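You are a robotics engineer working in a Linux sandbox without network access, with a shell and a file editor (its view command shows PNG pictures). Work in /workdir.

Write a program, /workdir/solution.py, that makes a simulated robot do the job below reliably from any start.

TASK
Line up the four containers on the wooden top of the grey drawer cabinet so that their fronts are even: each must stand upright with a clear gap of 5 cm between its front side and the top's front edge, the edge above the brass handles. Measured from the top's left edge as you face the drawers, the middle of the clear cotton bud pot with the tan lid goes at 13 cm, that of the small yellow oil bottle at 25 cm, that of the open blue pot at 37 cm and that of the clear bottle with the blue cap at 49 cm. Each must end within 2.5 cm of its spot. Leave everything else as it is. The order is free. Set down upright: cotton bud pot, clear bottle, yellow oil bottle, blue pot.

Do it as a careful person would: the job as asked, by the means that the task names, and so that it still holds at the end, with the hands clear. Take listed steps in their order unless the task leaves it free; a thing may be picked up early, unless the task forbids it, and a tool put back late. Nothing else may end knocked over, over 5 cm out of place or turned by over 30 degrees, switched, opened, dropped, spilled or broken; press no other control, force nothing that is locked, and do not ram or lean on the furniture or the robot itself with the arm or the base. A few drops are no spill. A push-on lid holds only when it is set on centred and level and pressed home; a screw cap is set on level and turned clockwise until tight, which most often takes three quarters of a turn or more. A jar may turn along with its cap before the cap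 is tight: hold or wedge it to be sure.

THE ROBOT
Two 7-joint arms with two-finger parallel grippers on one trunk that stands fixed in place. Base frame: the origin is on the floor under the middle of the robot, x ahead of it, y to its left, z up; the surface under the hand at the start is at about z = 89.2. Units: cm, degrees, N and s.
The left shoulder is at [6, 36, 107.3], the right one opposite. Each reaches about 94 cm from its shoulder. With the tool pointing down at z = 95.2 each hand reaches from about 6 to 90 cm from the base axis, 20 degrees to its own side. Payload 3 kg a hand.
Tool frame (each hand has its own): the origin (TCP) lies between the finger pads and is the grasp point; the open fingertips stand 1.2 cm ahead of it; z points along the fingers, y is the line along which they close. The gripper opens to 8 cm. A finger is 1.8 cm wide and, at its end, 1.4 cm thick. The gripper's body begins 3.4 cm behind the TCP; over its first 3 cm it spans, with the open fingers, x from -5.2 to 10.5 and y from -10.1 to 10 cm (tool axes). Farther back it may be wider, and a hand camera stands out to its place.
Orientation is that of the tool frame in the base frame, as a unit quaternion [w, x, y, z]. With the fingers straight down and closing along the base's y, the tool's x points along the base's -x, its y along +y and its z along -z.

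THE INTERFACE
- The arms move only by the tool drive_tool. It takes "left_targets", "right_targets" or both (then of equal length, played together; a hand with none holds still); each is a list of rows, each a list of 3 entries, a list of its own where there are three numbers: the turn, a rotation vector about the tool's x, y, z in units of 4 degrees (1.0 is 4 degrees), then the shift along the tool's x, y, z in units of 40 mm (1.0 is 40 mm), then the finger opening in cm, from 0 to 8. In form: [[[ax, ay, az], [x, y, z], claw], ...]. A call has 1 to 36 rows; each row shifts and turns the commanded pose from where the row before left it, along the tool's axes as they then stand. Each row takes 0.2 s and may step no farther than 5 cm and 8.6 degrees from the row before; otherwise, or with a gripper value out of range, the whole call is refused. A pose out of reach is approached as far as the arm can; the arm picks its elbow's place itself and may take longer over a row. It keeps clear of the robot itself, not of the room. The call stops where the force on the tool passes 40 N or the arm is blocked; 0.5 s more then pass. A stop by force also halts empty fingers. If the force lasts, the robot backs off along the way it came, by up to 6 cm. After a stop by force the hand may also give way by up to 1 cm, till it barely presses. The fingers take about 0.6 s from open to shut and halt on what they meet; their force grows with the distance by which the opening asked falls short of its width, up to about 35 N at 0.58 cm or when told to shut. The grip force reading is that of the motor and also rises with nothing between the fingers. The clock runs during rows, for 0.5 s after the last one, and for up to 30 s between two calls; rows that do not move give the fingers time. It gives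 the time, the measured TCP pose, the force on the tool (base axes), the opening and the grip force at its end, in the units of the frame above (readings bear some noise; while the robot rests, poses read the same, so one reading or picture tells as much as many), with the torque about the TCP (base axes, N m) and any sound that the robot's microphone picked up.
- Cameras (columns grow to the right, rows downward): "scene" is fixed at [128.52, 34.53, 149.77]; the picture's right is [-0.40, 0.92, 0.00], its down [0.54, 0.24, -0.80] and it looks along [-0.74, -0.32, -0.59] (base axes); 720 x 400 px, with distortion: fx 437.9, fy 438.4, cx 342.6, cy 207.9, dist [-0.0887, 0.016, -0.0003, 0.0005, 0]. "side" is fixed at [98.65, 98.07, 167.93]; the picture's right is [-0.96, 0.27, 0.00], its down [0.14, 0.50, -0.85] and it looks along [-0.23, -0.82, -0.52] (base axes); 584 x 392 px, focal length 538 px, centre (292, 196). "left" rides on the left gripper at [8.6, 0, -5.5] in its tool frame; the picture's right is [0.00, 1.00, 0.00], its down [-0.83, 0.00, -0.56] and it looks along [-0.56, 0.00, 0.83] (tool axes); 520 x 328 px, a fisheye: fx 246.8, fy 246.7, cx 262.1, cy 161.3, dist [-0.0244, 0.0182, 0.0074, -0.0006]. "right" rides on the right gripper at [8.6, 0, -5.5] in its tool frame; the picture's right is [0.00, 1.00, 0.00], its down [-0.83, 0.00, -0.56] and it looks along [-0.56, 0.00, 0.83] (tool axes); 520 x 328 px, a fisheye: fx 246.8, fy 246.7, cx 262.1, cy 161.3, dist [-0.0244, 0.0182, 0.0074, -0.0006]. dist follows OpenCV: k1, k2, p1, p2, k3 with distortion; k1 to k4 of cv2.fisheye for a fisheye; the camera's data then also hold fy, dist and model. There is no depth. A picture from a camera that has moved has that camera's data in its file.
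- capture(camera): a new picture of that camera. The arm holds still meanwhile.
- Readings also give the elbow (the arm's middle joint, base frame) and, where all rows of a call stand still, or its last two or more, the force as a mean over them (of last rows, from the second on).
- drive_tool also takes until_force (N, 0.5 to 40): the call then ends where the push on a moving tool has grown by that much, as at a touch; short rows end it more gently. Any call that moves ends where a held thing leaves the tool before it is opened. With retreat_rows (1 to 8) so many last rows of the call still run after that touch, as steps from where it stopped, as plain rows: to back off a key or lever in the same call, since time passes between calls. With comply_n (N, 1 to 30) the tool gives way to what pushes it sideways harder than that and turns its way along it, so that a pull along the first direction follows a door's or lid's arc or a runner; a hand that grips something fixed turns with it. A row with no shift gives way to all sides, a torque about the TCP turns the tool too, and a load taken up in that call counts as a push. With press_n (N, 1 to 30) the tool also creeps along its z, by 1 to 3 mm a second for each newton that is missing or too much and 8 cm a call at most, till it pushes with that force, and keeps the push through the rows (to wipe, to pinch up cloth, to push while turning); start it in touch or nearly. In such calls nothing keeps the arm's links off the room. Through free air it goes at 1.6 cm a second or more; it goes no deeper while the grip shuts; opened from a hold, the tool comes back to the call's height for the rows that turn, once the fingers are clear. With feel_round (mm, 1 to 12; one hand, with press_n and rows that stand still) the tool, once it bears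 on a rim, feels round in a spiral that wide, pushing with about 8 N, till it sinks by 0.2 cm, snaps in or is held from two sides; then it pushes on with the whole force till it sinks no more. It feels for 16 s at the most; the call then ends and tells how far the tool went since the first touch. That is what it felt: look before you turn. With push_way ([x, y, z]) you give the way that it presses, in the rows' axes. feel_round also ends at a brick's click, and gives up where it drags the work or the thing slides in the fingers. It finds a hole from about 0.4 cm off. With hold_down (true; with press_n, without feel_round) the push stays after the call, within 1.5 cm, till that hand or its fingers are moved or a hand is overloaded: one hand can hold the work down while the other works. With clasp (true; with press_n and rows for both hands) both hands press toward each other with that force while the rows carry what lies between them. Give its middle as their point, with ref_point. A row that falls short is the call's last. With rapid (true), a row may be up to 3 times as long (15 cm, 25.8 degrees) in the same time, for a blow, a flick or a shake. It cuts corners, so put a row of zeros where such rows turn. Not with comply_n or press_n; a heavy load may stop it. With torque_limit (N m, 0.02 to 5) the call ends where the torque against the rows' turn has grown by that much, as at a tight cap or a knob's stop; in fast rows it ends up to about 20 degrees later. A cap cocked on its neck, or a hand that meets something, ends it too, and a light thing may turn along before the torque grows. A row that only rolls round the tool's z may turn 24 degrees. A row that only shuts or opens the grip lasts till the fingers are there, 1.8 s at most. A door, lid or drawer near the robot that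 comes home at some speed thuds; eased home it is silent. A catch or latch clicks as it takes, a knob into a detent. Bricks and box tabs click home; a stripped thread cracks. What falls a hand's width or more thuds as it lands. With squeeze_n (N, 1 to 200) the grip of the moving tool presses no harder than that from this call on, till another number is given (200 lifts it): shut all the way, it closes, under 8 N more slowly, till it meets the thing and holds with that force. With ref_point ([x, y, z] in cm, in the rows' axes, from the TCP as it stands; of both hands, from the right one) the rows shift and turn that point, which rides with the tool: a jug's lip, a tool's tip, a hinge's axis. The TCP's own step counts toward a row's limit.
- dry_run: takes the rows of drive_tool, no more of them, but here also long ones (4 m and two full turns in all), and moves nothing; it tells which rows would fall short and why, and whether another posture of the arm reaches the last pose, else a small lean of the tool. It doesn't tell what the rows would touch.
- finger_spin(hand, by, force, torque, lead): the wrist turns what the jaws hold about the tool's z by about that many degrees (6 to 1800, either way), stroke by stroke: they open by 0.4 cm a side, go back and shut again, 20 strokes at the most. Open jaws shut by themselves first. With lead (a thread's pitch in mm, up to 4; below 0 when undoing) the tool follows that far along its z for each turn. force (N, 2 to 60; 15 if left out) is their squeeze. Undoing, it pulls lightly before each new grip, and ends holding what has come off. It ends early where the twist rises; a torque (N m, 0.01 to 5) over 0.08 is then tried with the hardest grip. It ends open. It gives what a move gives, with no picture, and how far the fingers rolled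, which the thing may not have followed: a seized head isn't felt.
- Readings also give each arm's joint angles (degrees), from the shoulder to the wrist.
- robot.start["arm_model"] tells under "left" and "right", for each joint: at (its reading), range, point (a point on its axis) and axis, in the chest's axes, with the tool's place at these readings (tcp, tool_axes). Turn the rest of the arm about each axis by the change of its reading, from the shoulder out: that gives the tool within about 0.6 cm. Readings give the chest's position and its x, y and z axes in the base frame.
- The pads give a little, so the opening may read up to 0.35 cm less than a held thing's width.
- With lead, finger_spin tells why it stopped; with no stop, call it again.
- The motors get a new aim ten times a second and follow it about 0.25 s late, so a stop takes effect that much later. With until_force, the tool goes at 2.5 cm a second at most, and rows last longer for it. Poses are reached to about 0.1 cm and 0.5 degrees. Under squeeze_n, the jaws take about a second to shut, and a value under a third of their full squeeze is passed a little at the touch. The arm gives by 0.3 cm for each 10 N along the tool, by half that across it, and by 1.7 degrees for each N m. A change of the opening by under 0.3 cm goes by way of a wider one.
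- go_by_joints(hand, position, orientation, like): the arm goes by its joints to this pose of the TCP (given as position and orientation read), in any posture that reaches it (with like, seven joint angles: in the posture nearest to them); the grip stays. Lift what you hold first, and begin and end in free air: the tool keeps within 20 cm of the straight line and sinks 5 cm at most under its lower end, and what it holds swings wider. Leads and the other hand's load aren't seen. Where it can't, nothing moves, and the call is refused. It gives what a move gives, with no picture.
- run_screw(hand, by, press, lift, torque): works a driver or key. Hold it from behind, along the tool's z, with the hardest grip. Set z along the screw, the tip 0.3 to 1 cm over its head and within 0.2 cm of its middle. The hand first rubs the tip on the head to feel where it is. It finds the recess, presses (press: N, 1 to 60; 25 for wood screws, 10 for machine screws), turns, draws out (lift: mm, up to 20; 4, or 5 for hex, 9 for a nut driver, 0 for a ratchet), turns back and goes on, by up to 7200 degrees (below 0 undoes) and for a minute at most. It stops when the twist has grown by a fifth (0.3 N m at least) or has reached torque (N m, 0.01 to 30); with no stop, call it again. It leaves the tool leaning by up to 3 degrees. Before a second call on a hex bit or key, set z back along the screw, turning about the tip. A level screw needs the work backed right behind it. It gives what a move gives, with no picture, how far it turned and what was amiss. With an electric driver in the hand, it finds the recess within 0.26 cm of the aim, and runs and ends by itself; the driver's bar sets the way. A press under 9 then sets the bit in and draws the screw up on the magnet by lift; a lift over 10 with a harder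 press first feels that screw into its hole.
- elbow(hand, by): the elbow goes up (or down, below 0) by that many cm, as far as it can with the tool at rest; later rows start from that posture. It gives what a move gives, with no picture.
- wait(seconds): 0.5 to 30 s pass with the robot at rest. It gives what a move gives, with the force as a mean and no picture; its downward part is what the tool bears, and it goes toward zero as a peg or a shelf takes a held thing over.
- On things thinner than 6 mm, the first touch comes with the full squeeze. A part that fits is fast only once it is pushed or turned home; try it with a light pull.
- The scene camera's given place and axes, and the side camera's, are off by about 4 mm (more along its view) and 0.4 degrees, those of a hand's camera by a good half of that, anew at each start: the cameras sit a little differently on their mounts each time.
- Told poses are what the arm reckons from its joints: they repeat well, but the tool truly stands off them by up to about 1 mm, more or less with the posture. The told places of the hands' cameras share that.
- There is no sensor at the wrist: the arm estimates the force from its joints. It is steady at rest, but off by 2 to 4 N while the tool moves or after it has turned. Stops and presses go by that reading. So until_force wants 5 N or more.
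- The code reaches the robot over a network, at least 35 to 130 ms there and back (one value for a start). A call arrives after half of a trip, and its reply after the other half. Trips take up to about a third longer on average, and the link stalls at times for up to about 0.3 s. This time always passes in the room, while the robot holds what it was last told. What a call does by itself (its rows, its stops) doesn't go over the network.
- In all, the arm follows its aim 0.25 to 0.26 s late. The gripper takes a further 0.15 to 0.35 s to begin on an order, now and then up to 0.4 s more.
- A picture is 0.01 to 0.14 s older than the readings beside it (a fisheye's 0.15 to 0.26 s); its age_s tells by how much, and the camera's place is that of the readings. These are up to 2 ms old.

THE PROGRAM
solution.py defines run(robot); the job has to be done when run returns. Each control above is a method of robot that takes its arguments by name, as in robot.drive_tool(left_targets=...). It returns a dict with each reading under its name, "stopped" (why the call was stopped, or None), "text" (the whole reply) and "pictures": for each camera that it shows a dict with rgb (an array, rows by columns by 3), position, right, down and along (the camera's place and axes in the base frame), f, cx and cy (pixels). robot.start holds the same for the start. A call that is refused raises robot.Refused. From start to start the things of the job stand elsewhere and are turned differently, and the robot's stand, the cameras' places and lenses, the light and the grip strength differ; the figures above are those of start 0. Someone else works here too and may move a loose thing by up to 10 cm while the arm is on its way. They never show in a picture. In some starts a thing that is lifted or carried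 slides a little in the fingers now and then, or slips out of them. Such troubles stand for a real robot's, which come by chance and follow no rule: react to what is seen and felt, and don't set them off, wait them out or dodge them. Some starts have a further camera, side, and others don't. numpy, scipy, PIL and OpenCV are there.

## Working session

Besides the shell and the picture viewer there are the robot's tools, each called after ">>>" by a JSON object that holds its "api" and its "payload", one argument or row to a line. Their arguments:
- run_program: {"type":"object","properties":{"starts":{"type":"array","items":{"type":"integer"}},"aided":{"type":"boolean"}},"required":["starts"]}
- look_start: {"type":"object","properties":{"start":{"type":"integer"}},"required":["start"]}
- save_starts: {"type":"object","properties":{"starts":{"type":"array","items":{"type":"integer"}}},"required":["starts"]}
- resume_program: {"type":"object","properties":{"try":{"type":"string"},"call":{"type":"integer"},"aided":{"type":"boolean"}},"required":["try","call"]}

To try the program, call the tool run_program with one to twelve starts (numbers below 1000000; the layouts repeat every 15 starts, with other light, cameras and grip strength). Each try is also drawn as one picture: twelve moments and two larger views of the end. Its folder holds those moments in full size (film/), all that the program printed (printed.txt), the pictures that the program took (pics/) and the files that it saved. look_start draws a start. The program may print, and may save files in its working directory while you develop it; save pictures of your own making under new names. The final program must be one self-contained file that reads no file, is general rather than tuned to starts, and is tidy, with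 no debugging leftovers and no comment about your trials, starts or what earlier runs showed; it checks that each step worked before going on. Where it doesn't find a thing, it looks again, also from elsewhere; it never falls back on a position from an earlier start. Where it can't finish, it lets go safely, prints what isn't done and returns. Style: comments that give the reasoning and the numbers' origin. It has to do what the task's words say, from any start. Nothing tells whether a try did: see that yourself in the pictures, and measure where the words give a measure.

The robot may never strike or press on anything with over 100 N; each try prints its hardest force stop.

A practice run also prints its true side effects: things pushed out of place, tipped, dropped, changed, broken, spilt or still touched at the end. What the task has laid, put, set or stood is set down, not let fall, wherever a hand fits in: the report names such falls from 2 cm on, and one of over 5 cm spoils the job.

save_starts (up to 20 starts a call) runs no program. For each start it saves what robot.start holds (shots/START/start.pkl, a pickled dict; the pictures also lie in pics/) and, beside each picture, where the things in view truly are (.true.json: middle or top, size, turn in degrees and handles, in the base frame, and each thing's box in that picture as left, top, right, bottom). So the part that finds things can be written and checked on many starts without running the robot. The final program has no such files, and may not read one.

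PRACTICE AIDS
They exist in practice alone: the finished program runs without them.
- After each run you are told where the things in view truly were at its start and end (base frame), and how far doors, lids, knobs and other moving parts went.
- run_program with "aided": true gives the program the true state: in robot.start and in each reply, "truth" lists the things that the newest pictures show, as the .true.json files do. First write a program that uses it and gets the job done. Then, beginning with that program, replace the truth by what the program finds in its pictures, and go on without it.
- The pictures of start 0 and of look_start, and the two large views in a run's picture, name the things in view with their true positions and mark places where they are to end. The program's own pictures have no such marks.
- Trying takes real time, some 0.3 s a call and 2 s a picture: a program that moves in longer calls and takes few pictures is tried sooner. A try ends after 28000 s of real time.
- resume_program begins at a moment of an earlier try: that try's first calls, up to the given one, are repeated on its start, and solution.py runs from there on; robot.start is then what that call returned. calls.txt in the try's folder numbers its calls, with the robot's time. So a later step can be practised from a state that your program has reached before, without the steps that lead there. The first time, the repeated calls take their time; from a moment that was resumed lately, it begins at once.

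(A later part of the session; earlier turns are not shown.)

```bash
# ---------------------------------------------------------------- the job

IN_PLACE = 1.2  # about half of the task's 2.5 cm; the rest is for the errors of measuring the top and the container
ROUNDS = 24     # six for each container


class Setback(Exception):
    """A step did not work; the message tells what was seen or felt."""


def require(condition, otherwise):
    if not condition:
        raise Setback(otherwise)


class Job:
    def __init__(self, robot):
        self.arms = Arms(robot)
        self.eyes = Eyes(robot, self.arms)
        self.top = self.planner = None
        self.places = {}

    def gate(self, move, pose):
        """Where free travel ends on the way to this pose, and begins on the way back.

        It lies above all containers, so far back that a leaning hand's camera sees down to the top, and 14 cm
        from the parts cabinet, which is more than the hand stands out as it turns.
        """
        xy = pose[:2] - 18.0 * np.sin(np.radians(pose[4])) * heading(pose[3])
        xy -= max(self.top.from_base(xy)[1] - (self.top.free_depth - 14.0), 0.0) * self.top.axes[1]
        return self.arms.within_reach(move.hand, [*xy, move.grip.travel_z, *pose[3:]])

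    def confirm_place(self, move, view, near):
        """The container's place in a close view, provided that the plan still holds for it."""
        at = self.eyes.standing(view, move.item, near)
        require(at is not None, "it is not where it stood")
        off = distance(at, move.path[0])  # 0.3 cm always fit into LEAST_ROOM
        require(off < 0.3 or (off < 1.0 and self.planner.fits(move, at, self.places)), "it stands off the planned place")
        return at

    def confirm_others(self, move, view):
        """Make sure, with the parked hand's camera as well, that no other container has been moved."""
        stray = self.eyes.stray([view, self.eyes.view(other_hand(move.hand))], without(self.places, move.item))
        if stray:
            raise Setback(f"the {stray.name} has moved")

    def reach_round(self, move):
        """Bring the open fingers round the container, with a look at the gate and one from just above it."""
        arms, hand, grip = self.arms, move.hand, move.grip
        arms.opening[hand] = move.item.opening
        require(arms.move(hand, [self.gate(move, move.pick(move.path[0]))], TRAVEL_STEP), "the hand did not get to it")
        at = self.confirm_place(move, self.eyes.view(hand), move.path[0])

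        lifts = (grip.travel_z - TOP_Z - grip.height, grip.hover)
        way = [arms.within_reach(hand, move.pick(at, lift)) for lift in lifts]
        require(arms.can_follow(hand, way + move.carry_poses()[::3]), "the arm cannot follow the planned way")
        require(arms.move(hand, way, NEAR_STEP, until_force=BUMP_FORCE), "the hand was stopped above it")
        view = self.eyes.view(hand)
        at = self.confirm_place(move, view, at)
        self.confirm_others(move, view)

        # The last correction sideways is made while the fingertips are still above the container.
        way = [arms.within_reach(hand, move.pick(at, lift)) for lift in (grip.hover - 0.7, 0.0)]
        require(arms.move(hand, way, TOUCH_STEP, until_force=TOUCH_FORCE), "the fingers did not get round it")

    def holds(self, move):
        """The pads give by up to 0.35 cm, and the containers' widths change by as much with the place of the grip."""
        return move.grip.width - 0.7 < self.arms.width(move.hand) < move.item.grip_width + 0.35

    def carry(self, move):
        """Grip, lift and carry in legs of under 9 cm, before each of which the hold is felt and seen."""
        arms, hand = self.arms, move.hand
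        arms.fingers(hand, 0.0, squeeze_n=move.item.squeeze)
        require(self.holds(move), "the fingers did not shut on it")
        require(arms.rise(hand, arms.pose(hand)[2] + LIFT, TOUCH_STEP), "it did not come up")
        length = distance(move.path[1:], move.path[:-1]).sum()
        for leg in np.array_split(move.carry_poses()[1:], 1 + int(length / 9.0)):
            view = self.eyes.view(hand)
            held = move.grip.held_at(arms.pose(hand))
            seen, _ = fit_outline([view], move.item, [*held[:2], LIFT / 2], (0.5, 0.5, 0.8 * LIFT))
            # A small slide does no harm, but a container that drags along the top may tip.
            require(self.holds(move) and seen[2] > 0.4 * LIFT, "it slid in the fingers")
            self.confirm_others(move, view)
            require(arms.move(hand, leg, CARRY_STEP), "the carry was stopped")

    def let_go(self, move):
        """From any point of a move: set down what is held, open, go straight up and park."""
        arms, hand, grip = self.arms, move.hand, move.grip
        if arms.opening[hand] == 0.0:
            if arms.width(hand) > 1.0:
                # Aim 1 mm into the top; the touch ends it, early if the container has slid down.
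                down = arms.pose(hand)
                down[2] = TOP_Z + grip.height - 0.1
                arms.move(hand, [down], TOUCH_STEP, until_force=TOUCH_FORCE)
            for _ in range(3):
                arms.fingers(hand, move.item.opening)
                if arms.width(hand) > move.item.opening - 0.3:
                    break
        arms.rise(hand, TOP_Z + move.item.height + HOVER, CARRY_STEP)
        arms.rise(hand, grip.travel_z, NEAR_STEP)
        arms.park(hand, [self.gate(move, arms.pose(hand))])

    def look_round(self):
        require(all([self.arms.park(hand) for hand in HANDS]), "a hand did not get back to its parking place")
        self.places = self.eyes.survey()

    def undone(self):
        return [item for item in CONTAINERS
                if item not in self.places or distance(self.places[item], self.top.spot(item)) > IN_PLACE]

    def line_up(self):
        self.top = self.eyes.find_top()
        require(self.top, "the cabinet's wooden top was not found")
        self.planner = Planner(self.top, self.arms.shoulders)
        self.look_round()
        for _ in range(ROUNDS):
            move = self.planner.next_move(self.places, [item for item in self.undone() if item in self.places])
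            if move is None:
                break
            try:
                self.reach_round(move)
                self.carry(move)
            except Setback as setback:
                print(f"The {move.item.name}: {setback}. Looking again.")
                self.planner.setbacks.append((move.hand, move.grip))
            finally:
                self.let_go(move)
            self.look_round()  # this also checks the container just set down, and all before it

    def report(self):
        for item in self.undone():
            if item in self.places:
                off = distance(self.places[item], self.top.spot(item))
                print(f"Not done: the {item.name} was last seen {off:.1f} cm from its spot.")
            else:
                print(f"Not done: the {item.name} was not seen standing on the top.")
        if not self.undone():
            print("All four containers stand on their spots.")


def run(robot):
    job = Job(robot)
    try:
        job.line_up()
    except (Setback, robot.Refused) as reason:
        print(f"Stopped: {reason}.")
    job.report()
EOF
python3 - <<'EOF'
p='dev/logger.py'; s=open(p).read()
s=s.replace("'MOVE %s %s t%d y%d>%d c%.1f %s>%s'%(m.item.name,m.hand,m.tilt,","'MOVE %s %s t%d s%.1f y%d>%d c%.1f %s>%s'%(m.item.name,m.hand,m.grip.tilt,m.grip.short,").replace('x.shift.round','x.camera.shift.round')
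s=s.replace("fr=_sys._getframe(2); fr=fr.f_back if fr.f_code.co_name=='view' else fr;","fr=_sys._getframe(2);").replace("!='candidates'","!='locate'").replace("SAVED=[]","SAVED=[]; np.set_printoptions(suppress=True)")
open(p,'w').write(s)
p='dev/plantest.py'; s=open(p).read()
s=s.replace("'%s %s t%d y%d>%d c%.0f'%(m.item.name[:3],m.hand[0],m.tilt,","'%s %s t%d s%.1f y%d>%d c%.0f'%(m.item.name[:3],m.hand[0],m.grip.tilt,m.grip.short,")
open(p,'w').write(s)
EOF
./build.sh log; cd dev; cat > t_hard.py <<'EOF'
from plantest import *
def go(label,top,pl):
    t0=time.time(); ok,o=solve(top,pl); print(label,ok,show(o),'%.0fs'%(time.time()-t0),flush=True)
for s in (0,7,11): go(s,*layout(s))
top,pl=layout(2); pl[OIL]=top.spot(OIL); pl[BUDS]=np.array([92.8,-9.4]); go('s2',top,pl)
top,pl=layout(1); pl[OIL]=top.spot(OIL)
for d in (93,94.5,96):
    pl[BUDS]=SH['left'][:2]+d*heading(-16); go(d,top,pl)
top,pl=layout(10); pl[BUDS]=top.spot(BUDS)
for uv in ([20.9,35.5],[14,32],[18.2,33]):
    pl[OIL]=top.to_base(uv); go(uv,top,pl)
EOF
OMP_NUM_THREADS=1 timeout 550 python3 t_hard.py
```

```text
1108 solution.pyTraceback (most recent call last):
  File "/workdir/dev/t_hard.py", line 4, in <module>
    for s in (0,7,11): go(s,*layout(s))
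                       ~~^^^^^^^^^^^^^^
  File "/workdir/dev/t_hard.py", line 3, in go
    t0=time.time(); ok,o=solve(top,pl); print(label,ok,show(o),'%.0fs'%(time.time()-t0),flush=True)
                         ~~~~~^^^^^^^^
  File "/workdir/dev/plantest.py", line 6, in solve
    todo=[c for c in CONTAINERS if np.linalg.norm(places[c]-top.spot(c))>.5]
                                                            ~~~~~~~~^^^
  File "core", line 108, in spot
AttributeError: 'Container' object has no attribute 'radius'
```

```bash
cd /workdir; ls; ls src dev runs; cat build.sh; wc -l src/*.py; cat src/a_head.py
```

```text
build.sh
dev
pics
runs
shots
solution.py
src
start0
dev:
cam.py
data.py
dist.py
ev.py
fing.py
layouts.py
lib.py
logger.py
m1.png
m2.png
m3.png
mont.py
p0.txt
p1.txt
plantest.py
probe_base.py
prof.py
src_old
t_cal.py
t_col.py
t_find.py
t_hard.py
t_ik.py
t_loc.py
t_mask.py
t_show.py
tab.py
truth_eyes.py

runs:
002_start4
003_start3
004_start3
005_start0
005_start1
005_start10
005_start11
005_start12
005_start2
005_start4
005_start5
005_start6
005_start7
005_start8
005_start9
006_start5
007_start0
007_start1
007_start2
007_start7
008_start18
008_start19
008_start20
008_start21
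008_start23
008_start24
008_start25
008_start26
008_start27
008_start28

src:
a_head.py
b1_view.py
b2_find.py
c_plan.py
d_arms.py
e_job.py
#!/bin/sh
cd /workdir; cat src/*.py > solution.py; [ "$1" = log ] && cat dev/logger.py >> solution.py; python3 -c "import ast;exec(open('solution.py').read())" && wc -l solution.py
  108 src/a_head.py
  127 src/b1_view.py
  200 src/b2_find.py
  304 src/c_plan.py
   92 src/d_arms.py
  231 src/e_job.py
 1062 total
"""Line up four containers along the front edge of the drawer cabinet's wooden top.

Both hands go to parking places from which their cameras overlook the cabinet. From there the program
measures the top's edges, and then repeats one round until it sees all four containers on their spots:
find the containers, plan a move, check the plan from close by, grip, carry, set down, park.
A step that fails ends only its round: the container is set down and the next round begins with new pictures.

Units are cm, degrees and N. A "height" is measured from the top's surface. A hand's pose is
[x, y, z, yaw, tilt]: the fingers close along a level line and lean by tilt from straight down toward the
direction yaw. A container gripped so stays upright for as long as the tilt stays the same.
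"""
import functools
from dataclasses import dataclass

import cv2
import numpy as np
from scipy import ndimage
from scipy.spatial.transform import Rotation

# ---------------------------------------------------------------- the task

TOP_Z = 89.2     # the work surface, from the robot's description
FRONT_GAP = 5.0  # from the task


@dataclass(frozen=True)
class Container:
    """A round container; all figures but from_left and squeeze follow from its own measures."""
    name: str
    from_left: float   # where the task wants its middle
    solids: tuple      # (radius, height) of the cylinders, standing on the top, that enclose it
    grip_width: float  # its width where it is gripped
    grip_depth: float  # how far under its highest point that is
    opening: float     # a good cm to spare on each side, where the gripper's 8 cm allow it
    squeeze: float     # firm, and the firmer the heavier it is


BUDS = Container("cotton bud pot", 13.0, ((3.7, 9.5),), 7.25, 2.0, 8.0, 30.0)
OIL = Container("yellow oil bottle", 25.0, ((1.2, 4.3), (0.4, 6.0)), 2.4, 2.6, 5.0, 20.0)
POT = Container("blue pot", 37.0, ((3.55, 8.5),), 7.0, 2.0, 8.0, 30.0)
BOTTLE = Container("clear bottle", 49.0, ((3.5, 10.0), (2.35, 14.2)), 4.6, 1.3, 7.5, 35.0)
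CONTAINERS = (BUDS, OIL, POT, BOTTLE)

HANDS = ("left", "right")
# 37 cm over the surface a fisheye takes in the whole top. The two hands look at right angles to each other,
# so that what is hidden from one shows to the other, and stand far enough out to leave each other room to work.
PARKED = {"left": np.array([54.0, 33.0, 126.0, -50.0, 20.0]),
          "right": np.array([43.0, -34.0, 126.0, 40.0, 20.0])}
FULL_OPENING, FINGERTIP, PALM = 8.0, 1.2, 3.4  # from the robot's description; the last two count from the TCP


def other_hand(hand):
    return HANDS[1 - HANDS.index(hand)]


def without(places, item):
    return {other: at for other, at in places.items() if other is not item}


def distance(a, b):
    return np.linalg.norm(np.subtract(a, b), axis=-1)


def unit(vectors):
    return vectors / (np.linalg.norm(vectors, axis=-1, keepdims=True) + 1e-9)


def heading(yaw):
    angle = np.radians(yaw)
    return np.stack([np.cos(angle), np.sin(angle)], -1)


def grid(*axes):
    """Every combination of the given coordinates, as points along the last axis."""
    return np.stack(np.meshgrid(*axes, indexing="ij"), -1)


def at_height(xy, height):
    """Points in the base frame, that high over the top."""
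    xy = np.asarray(xy)
    return np.concatenate([xy, np.broadcast_to(TOP_Z + height, xy.shape[:-1])[..., None]], -1)


def tool_rotation(yaw, tilt):
    return Rotation.from_euler("ZY", [yaw, 180.0 - tilt], degrees=True)


@dataclass
class Top:
    """The wooden top. Facing the drawers, u runs to the right from its left edge and v back from its front edge."""
    corner: np.ndarray  # the front left one
    yaw: float          # the direction of v
    width: float
    free_depth: float   # the v at which the small parts cabinet on its back end begins

    @property
    def axes(self):
        return np.array([heading(self.yaw - 90.0), heading(self.yaw)])

    def to_base(self, uv):
        return self.corner + np.asarray(uv) @ self.axes

    def from_base(self, xy):
        return (np.asarray(xy) - self.corner) @ self.axes.T

    def spot(self, item):
        """The gap is to the container's front side, so its middle lies a radius farther back."""
        return self.to_base([item.from_left, FRONT_GAP + item.radius])
```

```bash
cd /workdir; cat src/b1_view.py src/b2_find.py
```

```text
# ---------------------------------------------------------------- pictures

def ramp(value, zero_at, one_at):
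    return np.clip((value - zero_at) / (one_at - zero_at), 0.0, 1.0)


def sample(image, pixels):
    """The image's values at these (column, row) pairs; 0 outside it. OpenCV takes under 32767 at a time."""
    flat = np.float32(pixels).reshape(-1, 1, 2)
    values = np.concatenate([cv2.remap(image, flat[k:k + 30000], None, cv2.INTER_LINEAR)
                             for k in range(0, len(flat), 30000)])
    return values.reshape(pixels.shape[:-1] + image.shape[2:])


def best_offset(score, reach, rounds, count):
    """The offset within +-reach that has the best score(offsets, grid step), by ever finer grids, and that score."""
    reach = np.array(reach, float)
    best = np.zeros(len(reach))
    for _ in range(rounds):
        offsets = best + grid(*[np.linspace(-r, r, count if r else 1) for r in reach]).reshape(-1, len(reach))
        steps = 2 * reach / (count - 1)
        scores = score(offsets, steps.max())
        best, reach = offsets[np.argmax(scores)], 1.5 * steps
    return best, scores.max()


class Camera:
    """What stays the same from one picture of a hand camera to the next."""

    def __init__(self, picture, tool_position, tool_turn):
        self.mount = tool_turn.inv().apply(picture["position"] - tool_position)
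        self.mount_axes = tool_turn.inv().apply([picture["right"], picture["down"], picture["along"]])
        self.shift = np.zeros(3)  # from its told place to its true one, along its own axes
        self.wood = None          # the tone in which it shows the wooden top

    def calibrate(self, views):
        """Find the camera's true place from where it shows the fingers.

        The told place is off by 2 to 3 mm, and the widest lid leaves just 3 mm beside each finger. Two edges
        of each black pad stand out against the light finger behind it, 0.9 cm outside the jaw: one along the
        finger at x = 0.87, one across it at z = -0.55.
        """
        seams = np.array([seam.reshape(-1, 3) for side in (-1, 1) for seam in (
            grid([0.87], [side], np.linspace(-0.4, 0.95, 10)), grid(np.linspace(-0.72, 0.72, 10), [side], [-0.55]))])

        def contrast(shifts, step):
            outward = max(1.2, 15.0 * step) * seams[..., 1:2] * [1.0, 0.0]  # a good half step, at 25 px a cm
            total = 0.0
            for view in views:
                pixels = view.project_tool(seams * [1.0, view.opening / 2 + 0.9, 1.0], shifts[:, None, None])
                brightness = np.exp(view.tone[..., 2])
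                rise = sample(brightness, pixels + outward) - sample(brightness, pixels - outward)
                total += np.sqrt(np.maximum(rise.mean(2), 0)).mean(1)  # the root makes all four edges count
            return total

        self.shift, _ = best_offset(contrast, (1.0, 1.0, 1.2), 3, 17)


class View:
    """One picture of a hand camera, taken with the fingers at the given opening."""

    def __init__(self, picture, camera, opening):
        self.picture, self.camera, self.opening = picture, camera, opening
        self.axes = np.array([picture["right"], picture["down"], picture["along"]])
        # In logarithms, a colour's ratios stay the same in light and shade. The blur and the 6 calm the grain.
        red, green, blue = cv2.split(np.log(cv2.GaussianBlur(np.float32(picture["rgb"]), (0, 0), 0.8) + 6.0))
        self.tone = cv2.merge([red - green, green - blue, green])
        self.warmth = red - blue
        # The fisheye's picture ends in black 1.07 focal lengths from its centre.
        rows, columns = np.indices(green.shape)
        self.lit = np.float32(np.hypot(columns - picture["cx"], rows - picture["cy"]) < 1.07 * picture["f"])

    @property
    def position(self):
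        return self.picture["position"] + self.camera.shift @ self.axes

    def to_pixels(self, local):
        """OpenCV's fisheye model, with what lies behind the camera kept well outside the picture."""
        x, y, z = np.moveaxis(local, -1, 0)
        lens = self.picture
        off_axis = np.hypot(x, y) + 1e-9
        angle = np.minimum(np.arctan2(off_axis, z), 2.0)
        scale = angle * np.polyval([*lens["dist"][::-1], 1.0], angle ** 2) / off_axis
        return np.stack([lens["f"] * scale * x + lens["cx"], lens["fy"] * scale * y + lens["cy"]], -1)

    def project(self, points):
        return self.to_pixels((points - self.position) @ self.axes.T)

    def project_tool(self, points, shift=None):
        camera = self.camera
        return self.to_pixels((points - camera.mount) @ camera.mount_axes.T - (camera.shift if shift is None else shift))

    def clear(self):
        """1 where the picture shows the room, 0 on the hand's own palm, fingertips and the fingers' slanted roots."""
        jaw = self.opening / 2
        parts = [grid([-3.0, 2.0], [y, y + 2.0], [-PALM]) for y in np.arange(-11.0, 11.0, 2.0)]
        for side in (-1, 1):
            tip = grid([-1.0, 1.0], [side * (jaw - 0.1), side * (jaw + 1.7)], [-0.65, FINGERTIP])
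            root = grid([-1.15, 1.15], [side * (jaw + 0.8), side * (jaw + 2.9)], [-2.0, -4.0])
            parts += [tip, np.concatenate([tip[:, :, :1], root], 2)]
        clear = self.lit.copy()
        for part in parts:
            cv2.fillConvexPoly(clear, cv2.convexHull(np.int32(self.project_tool(part.reshape(-1, 3)).round())), 0.0)
        return clear

    def like(self):
        """For each colour, how much each pixel looks like it, from 0 to 1.

        Colours count from the wood's, which takes out the cast of lamp and camera. As (redder, yellower) the tan
        lid lies at (0, 0.05), grey at (-0.19, -0.31), the yellow at (0, 0.4 and more), the blue pot ("teal") at
        (-0.5, -0.6) and the blue cap at (-0.45, -0.9); the ramps part them about halfway. At their rims the lid
        and the blue pot fade toward grey, which "warm" and "cool" still take in.
        """
        redder, yellower, _ = cv2.split(self.tone - self.camera.wood)
        bluish = ramp(redder, -0.26, -0.33)
        violet = ramp(yellower - 0.6 * redder, -0.42, -0.50)
        return {"tan": ramp(np.hypot(redder, 0.7 * (yellower - 0.03)), 0.17, 0.09),
                "grey": ramp(np.hypot(redder + 0.19, 0.7 * (yellower + 0.31)), 0.16, 0.09) * self.clear,
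                "yellow": ramp(yellower, 0.17, 0.35),
                "teal": bluish * (1 - violet),
                "blue": bluish * violet,
                "warm": ramp(redder + yellower, -0.45, -0.15),
                "cool": ramp(redder, -0.03, -0.25) * (1 - bluish * violet)}


# ---------------------------------------------------------------- finding the top

TOP_THICKNESS = 2.2  # of the wooden slab
HANDLE_LEDGE = 1.2   # by which the handles of the small parts cabinet overhang its foot


def wooden_patch(views):
    """The places at the top's height, on a grid of 1 cm, that look wooden in all views."""
    plan = grid(np.arange(15.0, 140.0), np.arange(-80.0, 80.0))
    votes = 0.0
    for view in views:
        # The hand's palm serves as a grey card: wood is warmer than it by about 0.5.
        palm = view.project_tool(grid([0.0, 0.5, 1.0], np.linspace(-6.0, 6.0, 25), [-PALM]))
        grey = np.median(sample(view.warmth, palm)[sample(view.lit, palm) > 0.99])
        votes += sample(view.clear * (view.warmth > grey + 0.24), view.project(at_height(plan, 0.0)))
    wooden = ndimage.binary_opening(votes > 0.7 * len(views), iterations=2)
    # The containers hide strips of the top, so pieces up to two containers' widths apart belong together.
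    labels = ndimage.label(ndimage.binary_dilation(wooden, iterations=8))[0][wooden]
    return plan[wooden][labels == np.argmax(np.bincount(labels, minlength=1))]


def box_round(patch, yaw):
    """The rectangle round the patch that is turned by yaw."""
    axes = Top(np.zeros(2), yaw, 0.0, 0.0)
    low, high = np.percentile(axes.from_base(patch), [0.5, 99.5], axis=0)
    return Top(axes.to_base(low), yaw, *(high - low))


def snugness(patch, top):
    """How much of the patch lies right along the rectangle's sides."""
    uv = top.from_base(patch)
    return np.sum(np.abs([uv, uv - [top.width, top.free_depth]]) < 1.5)


def handle_evidence(views, top):
    """How much more brass shows down the middle of the face under this front edge than toward its sides."""
    face = grid(top.width / 2 + np.array([-3.0, 0.0, 3.0, -18.0, -14.0, 14.0, 18.0]), [0.0], np.arange(-50.0, -5.0, 0.5))
    face = at_height(top.to_base(face[..., :2]), face[..., 2])
    best = 0.0
    for view in views:
        if top.from_base(view.position[:2])[1] < -8.0:  # only a camera well in front of the face sees it
            brass = sample(np.maximum(view.like["tan"], view.like["yellow"]), view.project(face))
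            best = max(best, brass[:3].mean() - brass[3:].mean())
    return best


def edge_line(views, ends, thickness):
    """Move a line that has the wood on its left onto the wood's border, by up to 5 cm. Gives its ends and a score."""
    outward = unit(ends[1] - ends[0])[::-1] * [1, -1]
    along = np.linspace([1.0, 0.0], [0.0, 1.0], 40)

    def contrast(shifts, step):
        line = along @ (ends + shifts[..., None] * outward)
        span = max(0.4, step) * outward
        total = 0.0
        for view in views:
            # A camera outside the edge sees the slab's side too, so for it the wood ends at the lower edge.
            height = -thickness if (view.position[:2] - ends[0]) @ outward > 0 else 0.0
            within, inside, outside, beyond = (view.project(at_height(line + k * span, height)) for k in (-2, -1, 1, 2))
            border = sample(view.like["tan"], within) * sample((1 - view.like["tan"]) * view.clear, beyond)
            drop = sample(view.warmth, inside) - sample(view.warmth, outside)
            total += (border * np.tanh(2.0 * drop)).mean(1)
        return total

    shifts, score = best_offset(contrast, (5.0, 5.0), 3, 17)
    return ends + shifts[:, None] * outward, score


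def find_top(views):
    """Measure the top, and teach the cameras its colour. Gives None where the views leave doubt."""
    patch = wooden_patch(views)
    if len(patch) < 600:  # the row alone needs 53 by 12 cm
        return None
    for view in views:
        view.camera.wood = np.median(sample(view.tone, view.project(at_height(patch, 0.0))), axis=0)
    square = max(range(90), key=lambda yaw: snugness(patch, box_round(patch, yaw)))
    rough = max((box_round(patch, square + turn) for turn in (-180, -90, 0, 90)),
                key=lambda option: handle_evidence(views, option))

    # The front edge gives the direction. Of the sides, only the front 30 cm are sure to be in plain sight.
    (a, b), front_score = edge_line(views, rough.to_base([[3.0, 0.0], [rough.width - 3.0, 0.0]]), TOP_THICKNESS)
    left, left_score = edge_line(views, rough.to_base([[0.0, 30.0], [0.0, 3.0]]), TOP_THICKNESS)
    right, right_score = edge_line(views, rough.to_base([[rough.width, 3.0], [rough.width, 30.0]]), TOP_THICKNESS)
    top = Top(a, np.degrees(np.arctan2(b[0] - a[0], a[1] - b[1])), rough.width, rough.free_depth)
    top.corner = top.to_base([top.from_base(left)[:, 0] @ [0.3, 0.7], 0.0])  # the left edge beside the row
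    top.width = top.from_base(right)[:, 0].mean()

    # The parts cabinet begins where, going back along the middle, no view shows wood any more.
    depths = np.arange(0.0, 70.0)
    middle = at_height(top.to_base(grid(top.width * np.linspace(0.25, 0.75, 30), depths)), 0.0)
    bare = np.max([sample(view.like["tan"], view.project(middle)) for view in views], axis=0).mean(0)
    depth = depths[np.argmax(np.cumsum(bare - 0.4))]
    back, back_score = edge_line(views, top.to_base([[0.75 * top.width, depth], [0.25 * top.width, depth]]), 0.0)
    top.free_depth = top.from_base(back)[:, 1].mean() - HANDLE_LEDGE

    # Real handles and edges score 0.4 and more, chance next to nothing.
    sure = min(handle_evidence(views, top), front_score, left_score, right_score, back_score) > 0.15
    return top if sure and top.width > BOTTLE.from_left + BOTTLE.radius else None


# ---------------------------------------------------------------- finding the containers

@dataclass(frozen=True)
class Look:
    """The opaque, coloured part by which a container is found."""
    colour: str
    rim_colour: str
    rings: tuple          # (radius, height) of the circles that span that part
    filling: tuple = ()   # (radius, from height, to height) of grey contents under it
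    shading: float = 0.0  # the weight of brightness at its outline, for a part that has the wood's own colour


LOOKS = {BUDS: Look("tan", "warm", ((3.67, 8.47), (3.67, 9.5)), (2.3, 0.8, 4.5), 3.0),
         OIL: Look("yellow", "yellow", ((1.16, 2.2), (1.16, 3.85), (0.5, 4.6))),
         POT: Look("teal", "cool", ((2.9, 0.0), (3.22, 0.6), (3.5, 8.5))),
         BOTTLE: Look("blue", "blue", ((2.29, 11.6), (2.29, 14.12)))}
# An outline in plain sight matches to about 0.6; these stand for half and for two thirds of one.
FAIR_MATCH, SURE_MATCH = 0.28, 0.42


def presence(view, item, xy):
    """How well the colours in the view agree with the container standing at each of these places, from 0 to 1."""
    look = LOOKS[item]
    xy = np.asarray(xy)[..., None, :]
    toward = unit(view.position[:2] - xy)
    aside = toward[..., ::-1] * [1, -1]

    def share(colour, points, heights):
        probes = np.array([[*point, height] for point in points for height in heights])
        probes = at_height(xy + probes[:, :1] * aside + probes[:, 1:2] * toward, probes[:, 2])
        return sample(view.like[colour], view.project(probes)).mean(-1)

    radius, low, high = max(look.rings)[0], look.rings[0][1], look.rings[-1][1]
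    heights = low + (high - low) * np.array([0.2, 0.5, 0.8])
    inside = share(look.colour, 0.75 * radius * heading(np.arange(0.0, 360.0, 45.0)), heights)
    if look.filling:  # bare wood is as tan as the lid, but has no cotton buds under it
        radius, low, high = look.filling
        return inside * share("grey", 0.8 * radius * heading(np.linspace(20.0, 160.0, 5)), np.linspace(low, high, 4))
    return inside * (1.0 - share(look.colour, [[-radius - 1.0, 0.0], [radius + 1.0, 0.0]], heights))


def outline(view, item, at):
    """Evenly spaced points in space that make the coloured part's outline, and the way outward in the picture."""
    circle = heading(np.arange(0.0, 360.0, 4.0))
    points = np.concatenate([at_height(at[:2] + radius * circle, at[2] + height) for radius, height in LOOKS[item].rings])
    pixels = view.project(points)
    hull = cv2.convexHull(np.float32(pixels), returnPoints=False).ravel()
    hull = np.append(hull, hull[0])
    marks = np.cumsum([0.0, *distance(pixels[hull[1:]], pixels[hull[:-1]])])
    even = np.linspace(0.0, marks[-1], 72, endpoint=False)
    points = np.column_stack([np.interp(even, marks, column) for column in points[hull].T])
    pixels = view.project(points)
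    return points, unit(np.roll(pixels, -1, 0) - np.roll(pixels, 1, 0))[:, ::-1] * [1, -1]


def fit_outline(views, item, at, reach):
    """Shift an upright container from at = (x, y, height) till its outline lies on edges with its colour inside.

    Gives its place and the match, from 0 to 1.
    """
    look = LOOKS[item]
    weights = np.float32([4.0, 3.0, look.shading]) / 1.5  # the step from wood to grey comes to 0.8
    at = np.array(at, float)

    def match(offsets, step):
        total = 0.0
        for view in views:
            points, outward = outline(view, item, at)
            pixels = view.project(points + offsets[:, None])
            # Compare across most of a grid step, so that no edge falls between two offsets.
            per_cm = view.picture["f"] / distance(points.mean(0), view.position)
            span = max(1.5, max(0.7 * step, 0.08) * per_cm) * outward
            change = (sample(view.tone, pixels - span) - sample(view.tone, pixels + span)) * weights
            total += (sample(view.like[look.rim_colour], pixels - 1.5 * span) * sample(view.lit, pixels + span)
                      * np.tanh(np.linalg.norm(change, axis=-1))).mean(1)
        return total / len(views)

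    for scale in (1.0, 0.35, 0.12):  # the outline is drawn anew for each finer grid
        offset, score = best_offset(match, scale * np.array(reach), 1, 11)
        at += offset
    return at, score


def locate(views, item, top):
    """Search the whole top for the container. Gives the best of three candidates: its match and its place."""
    margin = item.radius - 1.0
    places = top.to_base(grid(np.arange(margin, top.width - margin, 0.7),
                              np.arange(margin, top.free_depth + 4.0, 0.7)).reshape(-1, 2))
    scores = np.array([presence(view, item, places) for view in views])
    candidates = [(0.0, None)]
    for _ in range(3):
        best = np.argmax(np.sum(scores ** 2, axis=0))  # squared, as one clear sight outweighs two faint ones
        showing = [view for view, score in zip(views, scores[:, best]) if score > 0.5]
        if showing:
            at, match = fit_outline(showing, item, [*places[best], 0.0], (2.0, 2.0, 0.0))
            candidates.append((match * max(presence(view, item, at[:2]) for view in showing), at[:2]))
        scores[:, distance(places, places[best]) < 6.0] = 0.0
    return max(candidates, key=lambda candidate: candidate[0])
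```

```bash
cd /workdir; cat src/c_plan.py
```

```text
# ---------------------------------------------------------------- the shapes of hand and arm

# The lengths between the joints in the robot's arm model. The wrist's centre lies behind the TCP and beside the
# tool's axis, and the forearm's axis passes the elbow at an angle.
UPPER_ARM, FOREARM, FOREARM_KINK = 32.7, 39.3, 12.1
WRIST_BEHIND, WRIST_ASIDE = 20.7, 8.8
WRIST_REACH = UPPER_ARM + FOREARM - 0.6  # a fully stretched elbow locks
LEAST_BEND = -15.0  # the sixth joint ends at -33, and a sideways lean uses up some of that
ARM_RADIUS = 7.0    # wrist and forearm are 11 cm thick; the rest is for the arm's own choice of its elbow's place
# Boxes round the gripper's body, as (x, y, z) ranges in the tool frame.
HAND_BOXES = (((-2.2, 2.2), (-10.1, 10.1), (-5.0, -PALM)),  # the palm
              ((-3.0, 3.0), (-10.3, 10.3), (-11.0, -5.0)),  # its thicker back
              ((-5.2, 9.5), (-2.2, 2.2), (-10.0, -4.9)),    # the camera with its bracket
              ((9.5, 11.3), (-2.2, 2.2), (-10.0, -7.5)),    # the camera's rear end
              ((-5.0, 5.0), (-5.5, 9.0), (-29.0, -10.0)))   # the arm's last link

LEAST_ROOM = 0.5  # about the error of a place seen from afar
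EASY_ROOM = 4.0   # more room than this is no better
LIFT = 1.5        # containers go low and round each other: clear of the top, with nowhere to fall
HOVER = FINGERTIP + 1.3  # the TCP's height over a container for the last look at it
TILTS = (0.0, 10.0, 20.0, 28.0, 35.0, 42.0, 48.0, 55.0, 62.0)  # leaning takes the reach from 80 to 93 cm, and no farther


def gap_to(item, across, height):
    """The distance to a standing container from points that far from its axis and that high."""
    return np.min([np.hypot(np.maximum(across - radius, 0), np.maximum(height - top, 0))
                   for radius, top in item.solids], axis=0)


class Grip:
    """One way to hold a container: at this tilt, with the TCP short of its axis by this share of its radius."""

    def __init__(self, item, tilt, shallow):
        self.item, self.tilt = item, tilt
        sin, cos = np.sin(np.radians(tilt)), np.cos(np.radians(tilt))
        radius = item.grip_width / 2
        # Leaning pads reach 1.4 cm past the TCP. So even a full grip can stay 0.7 cm back, which keeps the palm
        # off the rim, and only one that stays back by more than 1.4 cm closes on less than the full width.
        self.short = max(0.7 * sin, shallow * radius)
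        self.width = 2 * np.sqrt(radius ** 2 - max(self.short - 1.4, 0.0) ** 2)
        self.cost = 0.02 * tilt + (tilt / 40.0) ** 4 + 20.0 * shallow ** 2  # upright and full grips come first

        boxes, jaw = list(HAND_BOXES), item.opening / 2
        for side in (-1, 1):
            boxes.append(((-1.0, 1.0), (side * jaw, side * (jaw + 1.5)), (-0.8, FINGERTIP)))
            boxes.append(((-1.1, 1.1), (side * jaw, side * (jaw + 2.7)), (-PALM, -0.8)))
        points = np.concatenate([grid(*[np.linspace(a, b, int(abs(b - a)) + 2) for a, b in box]).reshape(-1, 3)
                                 for box in boxes])
        points = tool_rotation(0.0, tilt).apply(points)
        points = points[np.argsort(points[:, 2])]
        hanging = -points[0, 2]

        # The palm stays 0.4 cm off the rim, and the camera, which hangs under a leaning hand, off the top.
        depth = min(item.grip_depth, (PALM - 0.4 - (item.solids[-1][0] - self.short) * sin) / cos)
        self.raised = max(hanging + LEAST_ROOM - (item.height - depth), 0.0)
        self.height = item.height - depth + self.raised
        self.hover = item.height + HOVER - self.height
        self.travel_z = TOP_Z + BOTTLE.height + 3.0 + hanging  # all of the hand 3 cm over the tallest container

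        # The hand comes from above, so only its lowest point over each place matters.
        _, lowest = np.unique(np.round(points[:, :2] / 0.6), axis=0, return_index=True)
        self.underside = points[lowest] + [-self.short, 0.0, self.height]

    def pose(self, xy, yaw, lift=0.0):
        return np.array([*(xy - self.short * heading(yaw)), TOP_Z + self.height + lift, yaw, self.tilt])

    def held_at(self, pose):
        """The (x, y, height) of a container that sits properly in a hand at this pose."""
        return np.array([*(pose[:2] + self.short * heading(pose[3])), pose[2] - TOP_Z - self.height])


@functools.lru_cache(maxsize=None)
def grips_for(item):
    """The usable grips, the best first. Shallow ones add up to 2 cm of reach where leaning no longer does."""
    grips = [Grip(item, tilt, shallow) for tilt in TILTS for shallow in ((0.0, 0.5, 0.8) if tilt > 40.0 else (0.0,))]
    return sorted((grip for grip in grips if grip.raised < 1.0), key=lambda grip: grip.cost)


@functools.lru_cache(maxsize=None)
def room_table(grip, other):
    """The gap between the hand and another container, by how far (-30 to 30 cm) ahead and aside that one stands."""
    points = grip.underside[grip.underside[:, 2] <= max(other.height + EASY_ROOM, grip.underside[:, 2].min())]
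    ahead, aside = np.mgrid[-30:31, -30:31]
    across = np.hypot(ahead[..., None] - points[:, 0], aside[..., None] - points[:, 1])
    return gap_to(other, across, points[:, 2]).min(-1)


def wrist_of(shoulder, tcp, fingers):
    """The wrist's centre; the arm turns it to the side of the tool's axis that faces the shoulder."""
    flange = tcp - WRIST_BEHIND * fingers
    back = shoulder - flange
    return flange + WRIST_ASIDE * unit(back - fingers * np.sum(back * fingers, -1, keepdims=True))


def arm_posture(shoulder, tcp, fingers):
    """For an arm with its elbow up: its stretch, its wrist's downward bend and the middles of balls that cover it."""
    wrist = wrist_of(shoulder, tcp, fingers)
    stretch = distance(wrist, shoulder)
    outward = unit(wrist - shoulder)
    left = unit(np.cross(outward, fingers))
    rise = np.arccos(np.clip((FOREARM ** 2 + stretch ** 2 - UPPER_ARM ** 2) / (2 * FOREARM * stretch), -1, 1))
    rise += np.radians(FOREARM_KINK)
    up_the_arm = np.sin(rise)[..., None] * np.cross(outward, left) - np.cos(rise)[..., None] * outward
    bend = np.degrees(np.arcsin(outward[..., 2]) - rise - np.arcsin(fingers[..., 2]))
    # The forearm joins the wrist from the left, on both arms.
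    balls = (wrist, wrist + 7.0 * left, wrist + 6.0 * left + 10.0 * up_the_arm, wrist + 22.0 * up_the_arm)
    # The fingers must also be able to go straight up by the 4.5 cm that free them.
    return np.maximum(stretch, distance(wrist + [0.0, 0.0, 4.5], shoulder)), bend, balls


# ---------------------------------------------------------------- planning

YAWS = np.arange(-130.0, 131.0, 5.0)
UNDONE = 1000.0  # the cost of leaving a container out, above that of any set of moves


@dataclass
class Move:
    hand: str
    grip: Grip
    path: np.ndarray  # the container's places, from where it stands to where it goes
    yaws: np.ndarray  # the hand's yaw at each
    cost: float

    @property
    def item(self):
        return self.grip.item

    def pick(self, xy, lift=0.0):
        return self.grip.pose(xy, self.yaws[0], lift)

    def carry_poses(self):
        yaws = self.yaws.copy()
        yaws[1:-1] = ndimage.gaussian_filter1d(yaws, 1.0, mode="nearest")[1:-1]  # rounds off the steps of YAWS
        return [self.grip.pose(xy, yaw, LIFT) for xy, yaw in zip(self.path, yaws)]


def tightness(room):
    return np.maximum(EASY_ROOM - room, 0.0) ** 2


def cheapest_yaws(costs):
    """For costs by path, place and yaw: each path's least total and its yaws, turning by one of YAWS a place at most."""
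    count, steps, width = costs.shape
    total, turns = costs[:, 0], []
    for step in range(1, steps):
        turned = np.pad(total, ((0, 0), (1, 1)), constant_values=np.inf) + 0.08  # no turn without a gain
        options = np.stack([turned[:, :-2], total, turned[:, 2:]])
        turns.append(options.argmin(0) - 1)
        total = options.min(0) + costs[:, step]
    index = [total.argmin(1)]
    for turn in reversed(turns):
        index.append(np.clip(index[-1] + turn[np.arange(count), index[-1]], 0, width - 1))
    return total.min(1), YAWS[np.array(index[::-1]).T]


class Planner:
    """Chooses order, hand, grip and way. The hand is 20 cm wide and the spots are 12 cm apart, so all four matter.

    Costs only rank what is allowed; their unit is the cost of having 1 cm less than EASY_ROOM.
    """

    def __init__(self, top, shoulders):
        self.top, self.shoulders = top, shoulders
        self.setbacks = []  # the (hand, grip) of each move that was broken off

    def pose_costs(self, hand, grip, xy, others):
        """The cost of holding the container at these places, for each of YAWS; infinite where it can't be done."""
        ahead, aside = heading(YAWS), heading(YAWS + 90.0)
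        shoulder, lean = self.shoulders[hand], np.radians(grip.tilt)
        xy = xy[..., None, :]
        fingers = np.column_stack([np.sin(lean) * ahead, np.full(len(YAWS), -np.cos(lean))])
        stretch, bend, balls = arm_posture(shoulder, at_height(xy - grip.short * ahead, grip.height), fingers)

        backward = np.column_stack([ahead @ self.top.axes[1], aside @ self.top.axes[1]])
        gaps = [self.top.free_depth - self.top.from_base(xy)[..., 1] - (backward @ grip.underside[:, :2].T).max(1)]
        for other, at in others.items():
            index = [np.sum((at - xy) * ahead, -1) + 30, np.sum((at - xy) * aside, -1) + 30]
            gaps.append(ndimage.map_coordinates(room_table(grip, other), index, order=1, mode="nearest"))
        for ball in balls:
            over, height = ball[..., :2], ball[..., 2] - TOP_Z
            gaps.append(np.minimum(self.top.free_depth - self.top.from_base(over)[..., 1], height) - ARM_RADIUS)
            gaps += [gap_to(other, distance(over, at), height) - ARM_RADIUS for other, at in others.items()]
        room = np.min(gaps, axis=0)

        # The last joint turns 119 degrees from the arm's direction at least; a leaning hand that turns far swings
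        # the elbow down. The parked hand and the working arm each stand out by up to 13 cm.
        outward = xy - shoulder[:2]
        twist = np.abs(YAWS - np.degrees(np.arctan2(outward[..., 1], outward[..., 0])))
        allowed = ((room > LEAST_ROOM) & (stretch < WRIST_REACH) & (bend > LEAST_BEND)
                   & (twist <= (100.0 if grip.tilt <= 20.0 else 60.0))
                   & (distance(xy, PARKED[other_hand(hand)][:2]) > 27.0))
        sideways = np.sin(lean) * np.sin(np.radians(np.minimum(twist, 90.0)))
        cost = tightness(room) + 0.2 * tightness(WRIST_REACH - stretch) + 0.5 * (twist / 90.0) ** 2 + 10.0 * sideways ** 2
        return np.where(allowed, cost, np.inf)

    def fits(self, move, at, places):
        """Whether the planned grip is also allowed with the container at this place."""
        costs = self.pose_costs(move.hand, move.grip, at, without(places, move.item))
        return np.isfinite(costs[YAWS == move.yaws[0]]).all()

    def paths(self, item, start, goal, others):
        """The straight way and the bows round it that keep the container over the top and off the others, with costs."""
        line = goal - start
        t = np.linspace(0.0, 1.0, 31)[:, None]
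        bows = [(0.5, 0.0)] + [(at, side * by) for at in (0.0, 0.5, 1.0) for by in (8.0, 16.0, 26.0) for side in (-1, 1)]
        handles = np.array([start + at * line + by * unit(line)[::-1] * [-1, 1] for at, by in bows])
        paths = (1 - t) ** 2 * start + 2 * t * (1 - t) * handles[:, None] + t ** 2 * goal
        cost = 0.04 * distance(paths[:, 1:], paths[:, :-1]).sum(1)
        u, v = np.moveaxis(self.top.from_base(paths), -1, 0)
        gaps = [np.min([u, self.top.width - u, v], axis=0), self.top.free_depth - v]
        gaps += [distance(paths, at) - other.radius for other, at in others.items()]
        for gap in np.array(gaps) - item.radius:
            # A container that already stands too close may still move away.
            cost += np.where(gap.min(1) > min(LEAST_ROOM, gap[0, 0] - 0.05), tightness(gap.min(1)), np.inf)
        return paths[np.isfinite(cost)], cost[np.isfinite(cost)]

    def best_move(self, item, goal, places):
        """The cheapest move that takes the container to the goal in one grip, or None."""
        others = without(places, item)
        paths, path_costs = self.paths(item, places[item], goal, others)
        best, least = None, np.inf
        for grip in grips_for(item) if len(paths) else ():
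            for hand in HANDS:
                # One setback may be chance; after more, another grip gets its turn.
                fixed = path_costs + grip.cost + 5.0 * max(self.setbacks.count((hand, grip)) - 1, 0)
                if fixed.min() >= least:
                    continue
                if fixed.min() + self.pose_costs(hand, grip, paths[0, [0, -1]], others).min(1).sum() >= least:
                    continue
                costs = self.pose_costs(hand, grip, paths, others)
                costs[:, 1:-1] *= 0.1  # the whole way between weighs a little more than its two ends
                totals, yaws = cheapest_yaws(costs)
                k = np.argmin(totals + fixed)
                if totals[k] + fixed[k] < least:
                    least = totals[k] + fixed[k]
                    best = Move(hand, grip, paths[k], yaws[k], least)
        return best

    def moves_aside(self, item, places, keep_free=()):
        """Moves to up to six places, a container's width apart, where it is in nothing's way and easy to take again."""
        others = without(places, item)
        free = self.top.to_base(grid(np.arange(6.0, self.top.width - 5.0, 3.0),
                                     np.arange(7.0, self.top.free_depth - 9.0, 3.0)).reshape(-1, 2))
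        costs = np.array([self.pose_costs(hand, grip, np.array([places[item], *free]), others).min(1)
                          for hand in HANDS for grip in grips_for(item)])
        space = np.min([np.full(len(free), 16.0), *(distance(free, at) for at in [*others.values(), *keep_free])], axis=0)
        rank = 0.2 * (costs[:, :1] + costs[:, 1:]).min(0) + 0.5 * costs[:, 1:].min(0) - space
        rank[distance(free, places[item]) < 4.0] = np.inf
        for _ in range(6):
            if np.isfinite(rank.min()):
                aside = free[np.argmin(rank)]
                rank[distance(free, aside) < 7.0] = np.inf
                move = self.best_move(item, aside, places)
                if move:
                    yield move

    def bring(self, item, places):
        """The cost of getting the container to its spot, if need be with a change of grip, and the first move."""
        spot = self.top.spot(item)
        move = self.best_move(item, spot, places)
        if move:
            return move.cost, move
        # A change of grip helps only where each end, taken by itself, allows some grip.
        if all(self.best_move(item, at, {**places, item: at}) for at in (places[item], spot)):
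            for first in self.moves_aside(item, places):
                second = self.best_move(item, spot, {**places, item: first.path[-1]})
                if second:
                    return first.cost + second.cost + 10.0, first
        return np.inf, None

    def best_order(self, places, todo):
        """The cost of the best order for these containers, and its first move."""
        @functools.lru_cache(maxsize=None)
        def solve(left):
            now = {item: self.top.spot(item) if item in todo and item not in left else at for item, at in places.items()}
            best = (UNDONE * len(left), None)
            for item in left:
                cost, move = self.bring(item, now)
                if move:
                    cost += solve(tuple(other for other in left if other is not item))[0]
                    if cost < best[0]:
                        best = (cost, move)
            return best

        return solve(tuple(todo))

    def next_move(self, places, todo):
        """The next move, or None. Where no order does it all, a container is first set out of the way."""
        cost, move = self.best_order(places, todo)
        if cost < UNDONE:
            return move
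        cost -= UNDONE / 2  # an extra move has to gain a container
        for item in places:
            then = [other for other in places if other in todo or other is item]
            for first in self.moves_aside(item, places, [self.top.spot(other) for other in todo if other is not item]):
                total = first.cost + self.best_order({**places, item: first.path[-1]}, then)[0]
                if total < UNDONE:
                    return first
                if total < cost:
                    cost, move = total, first
        return move
```

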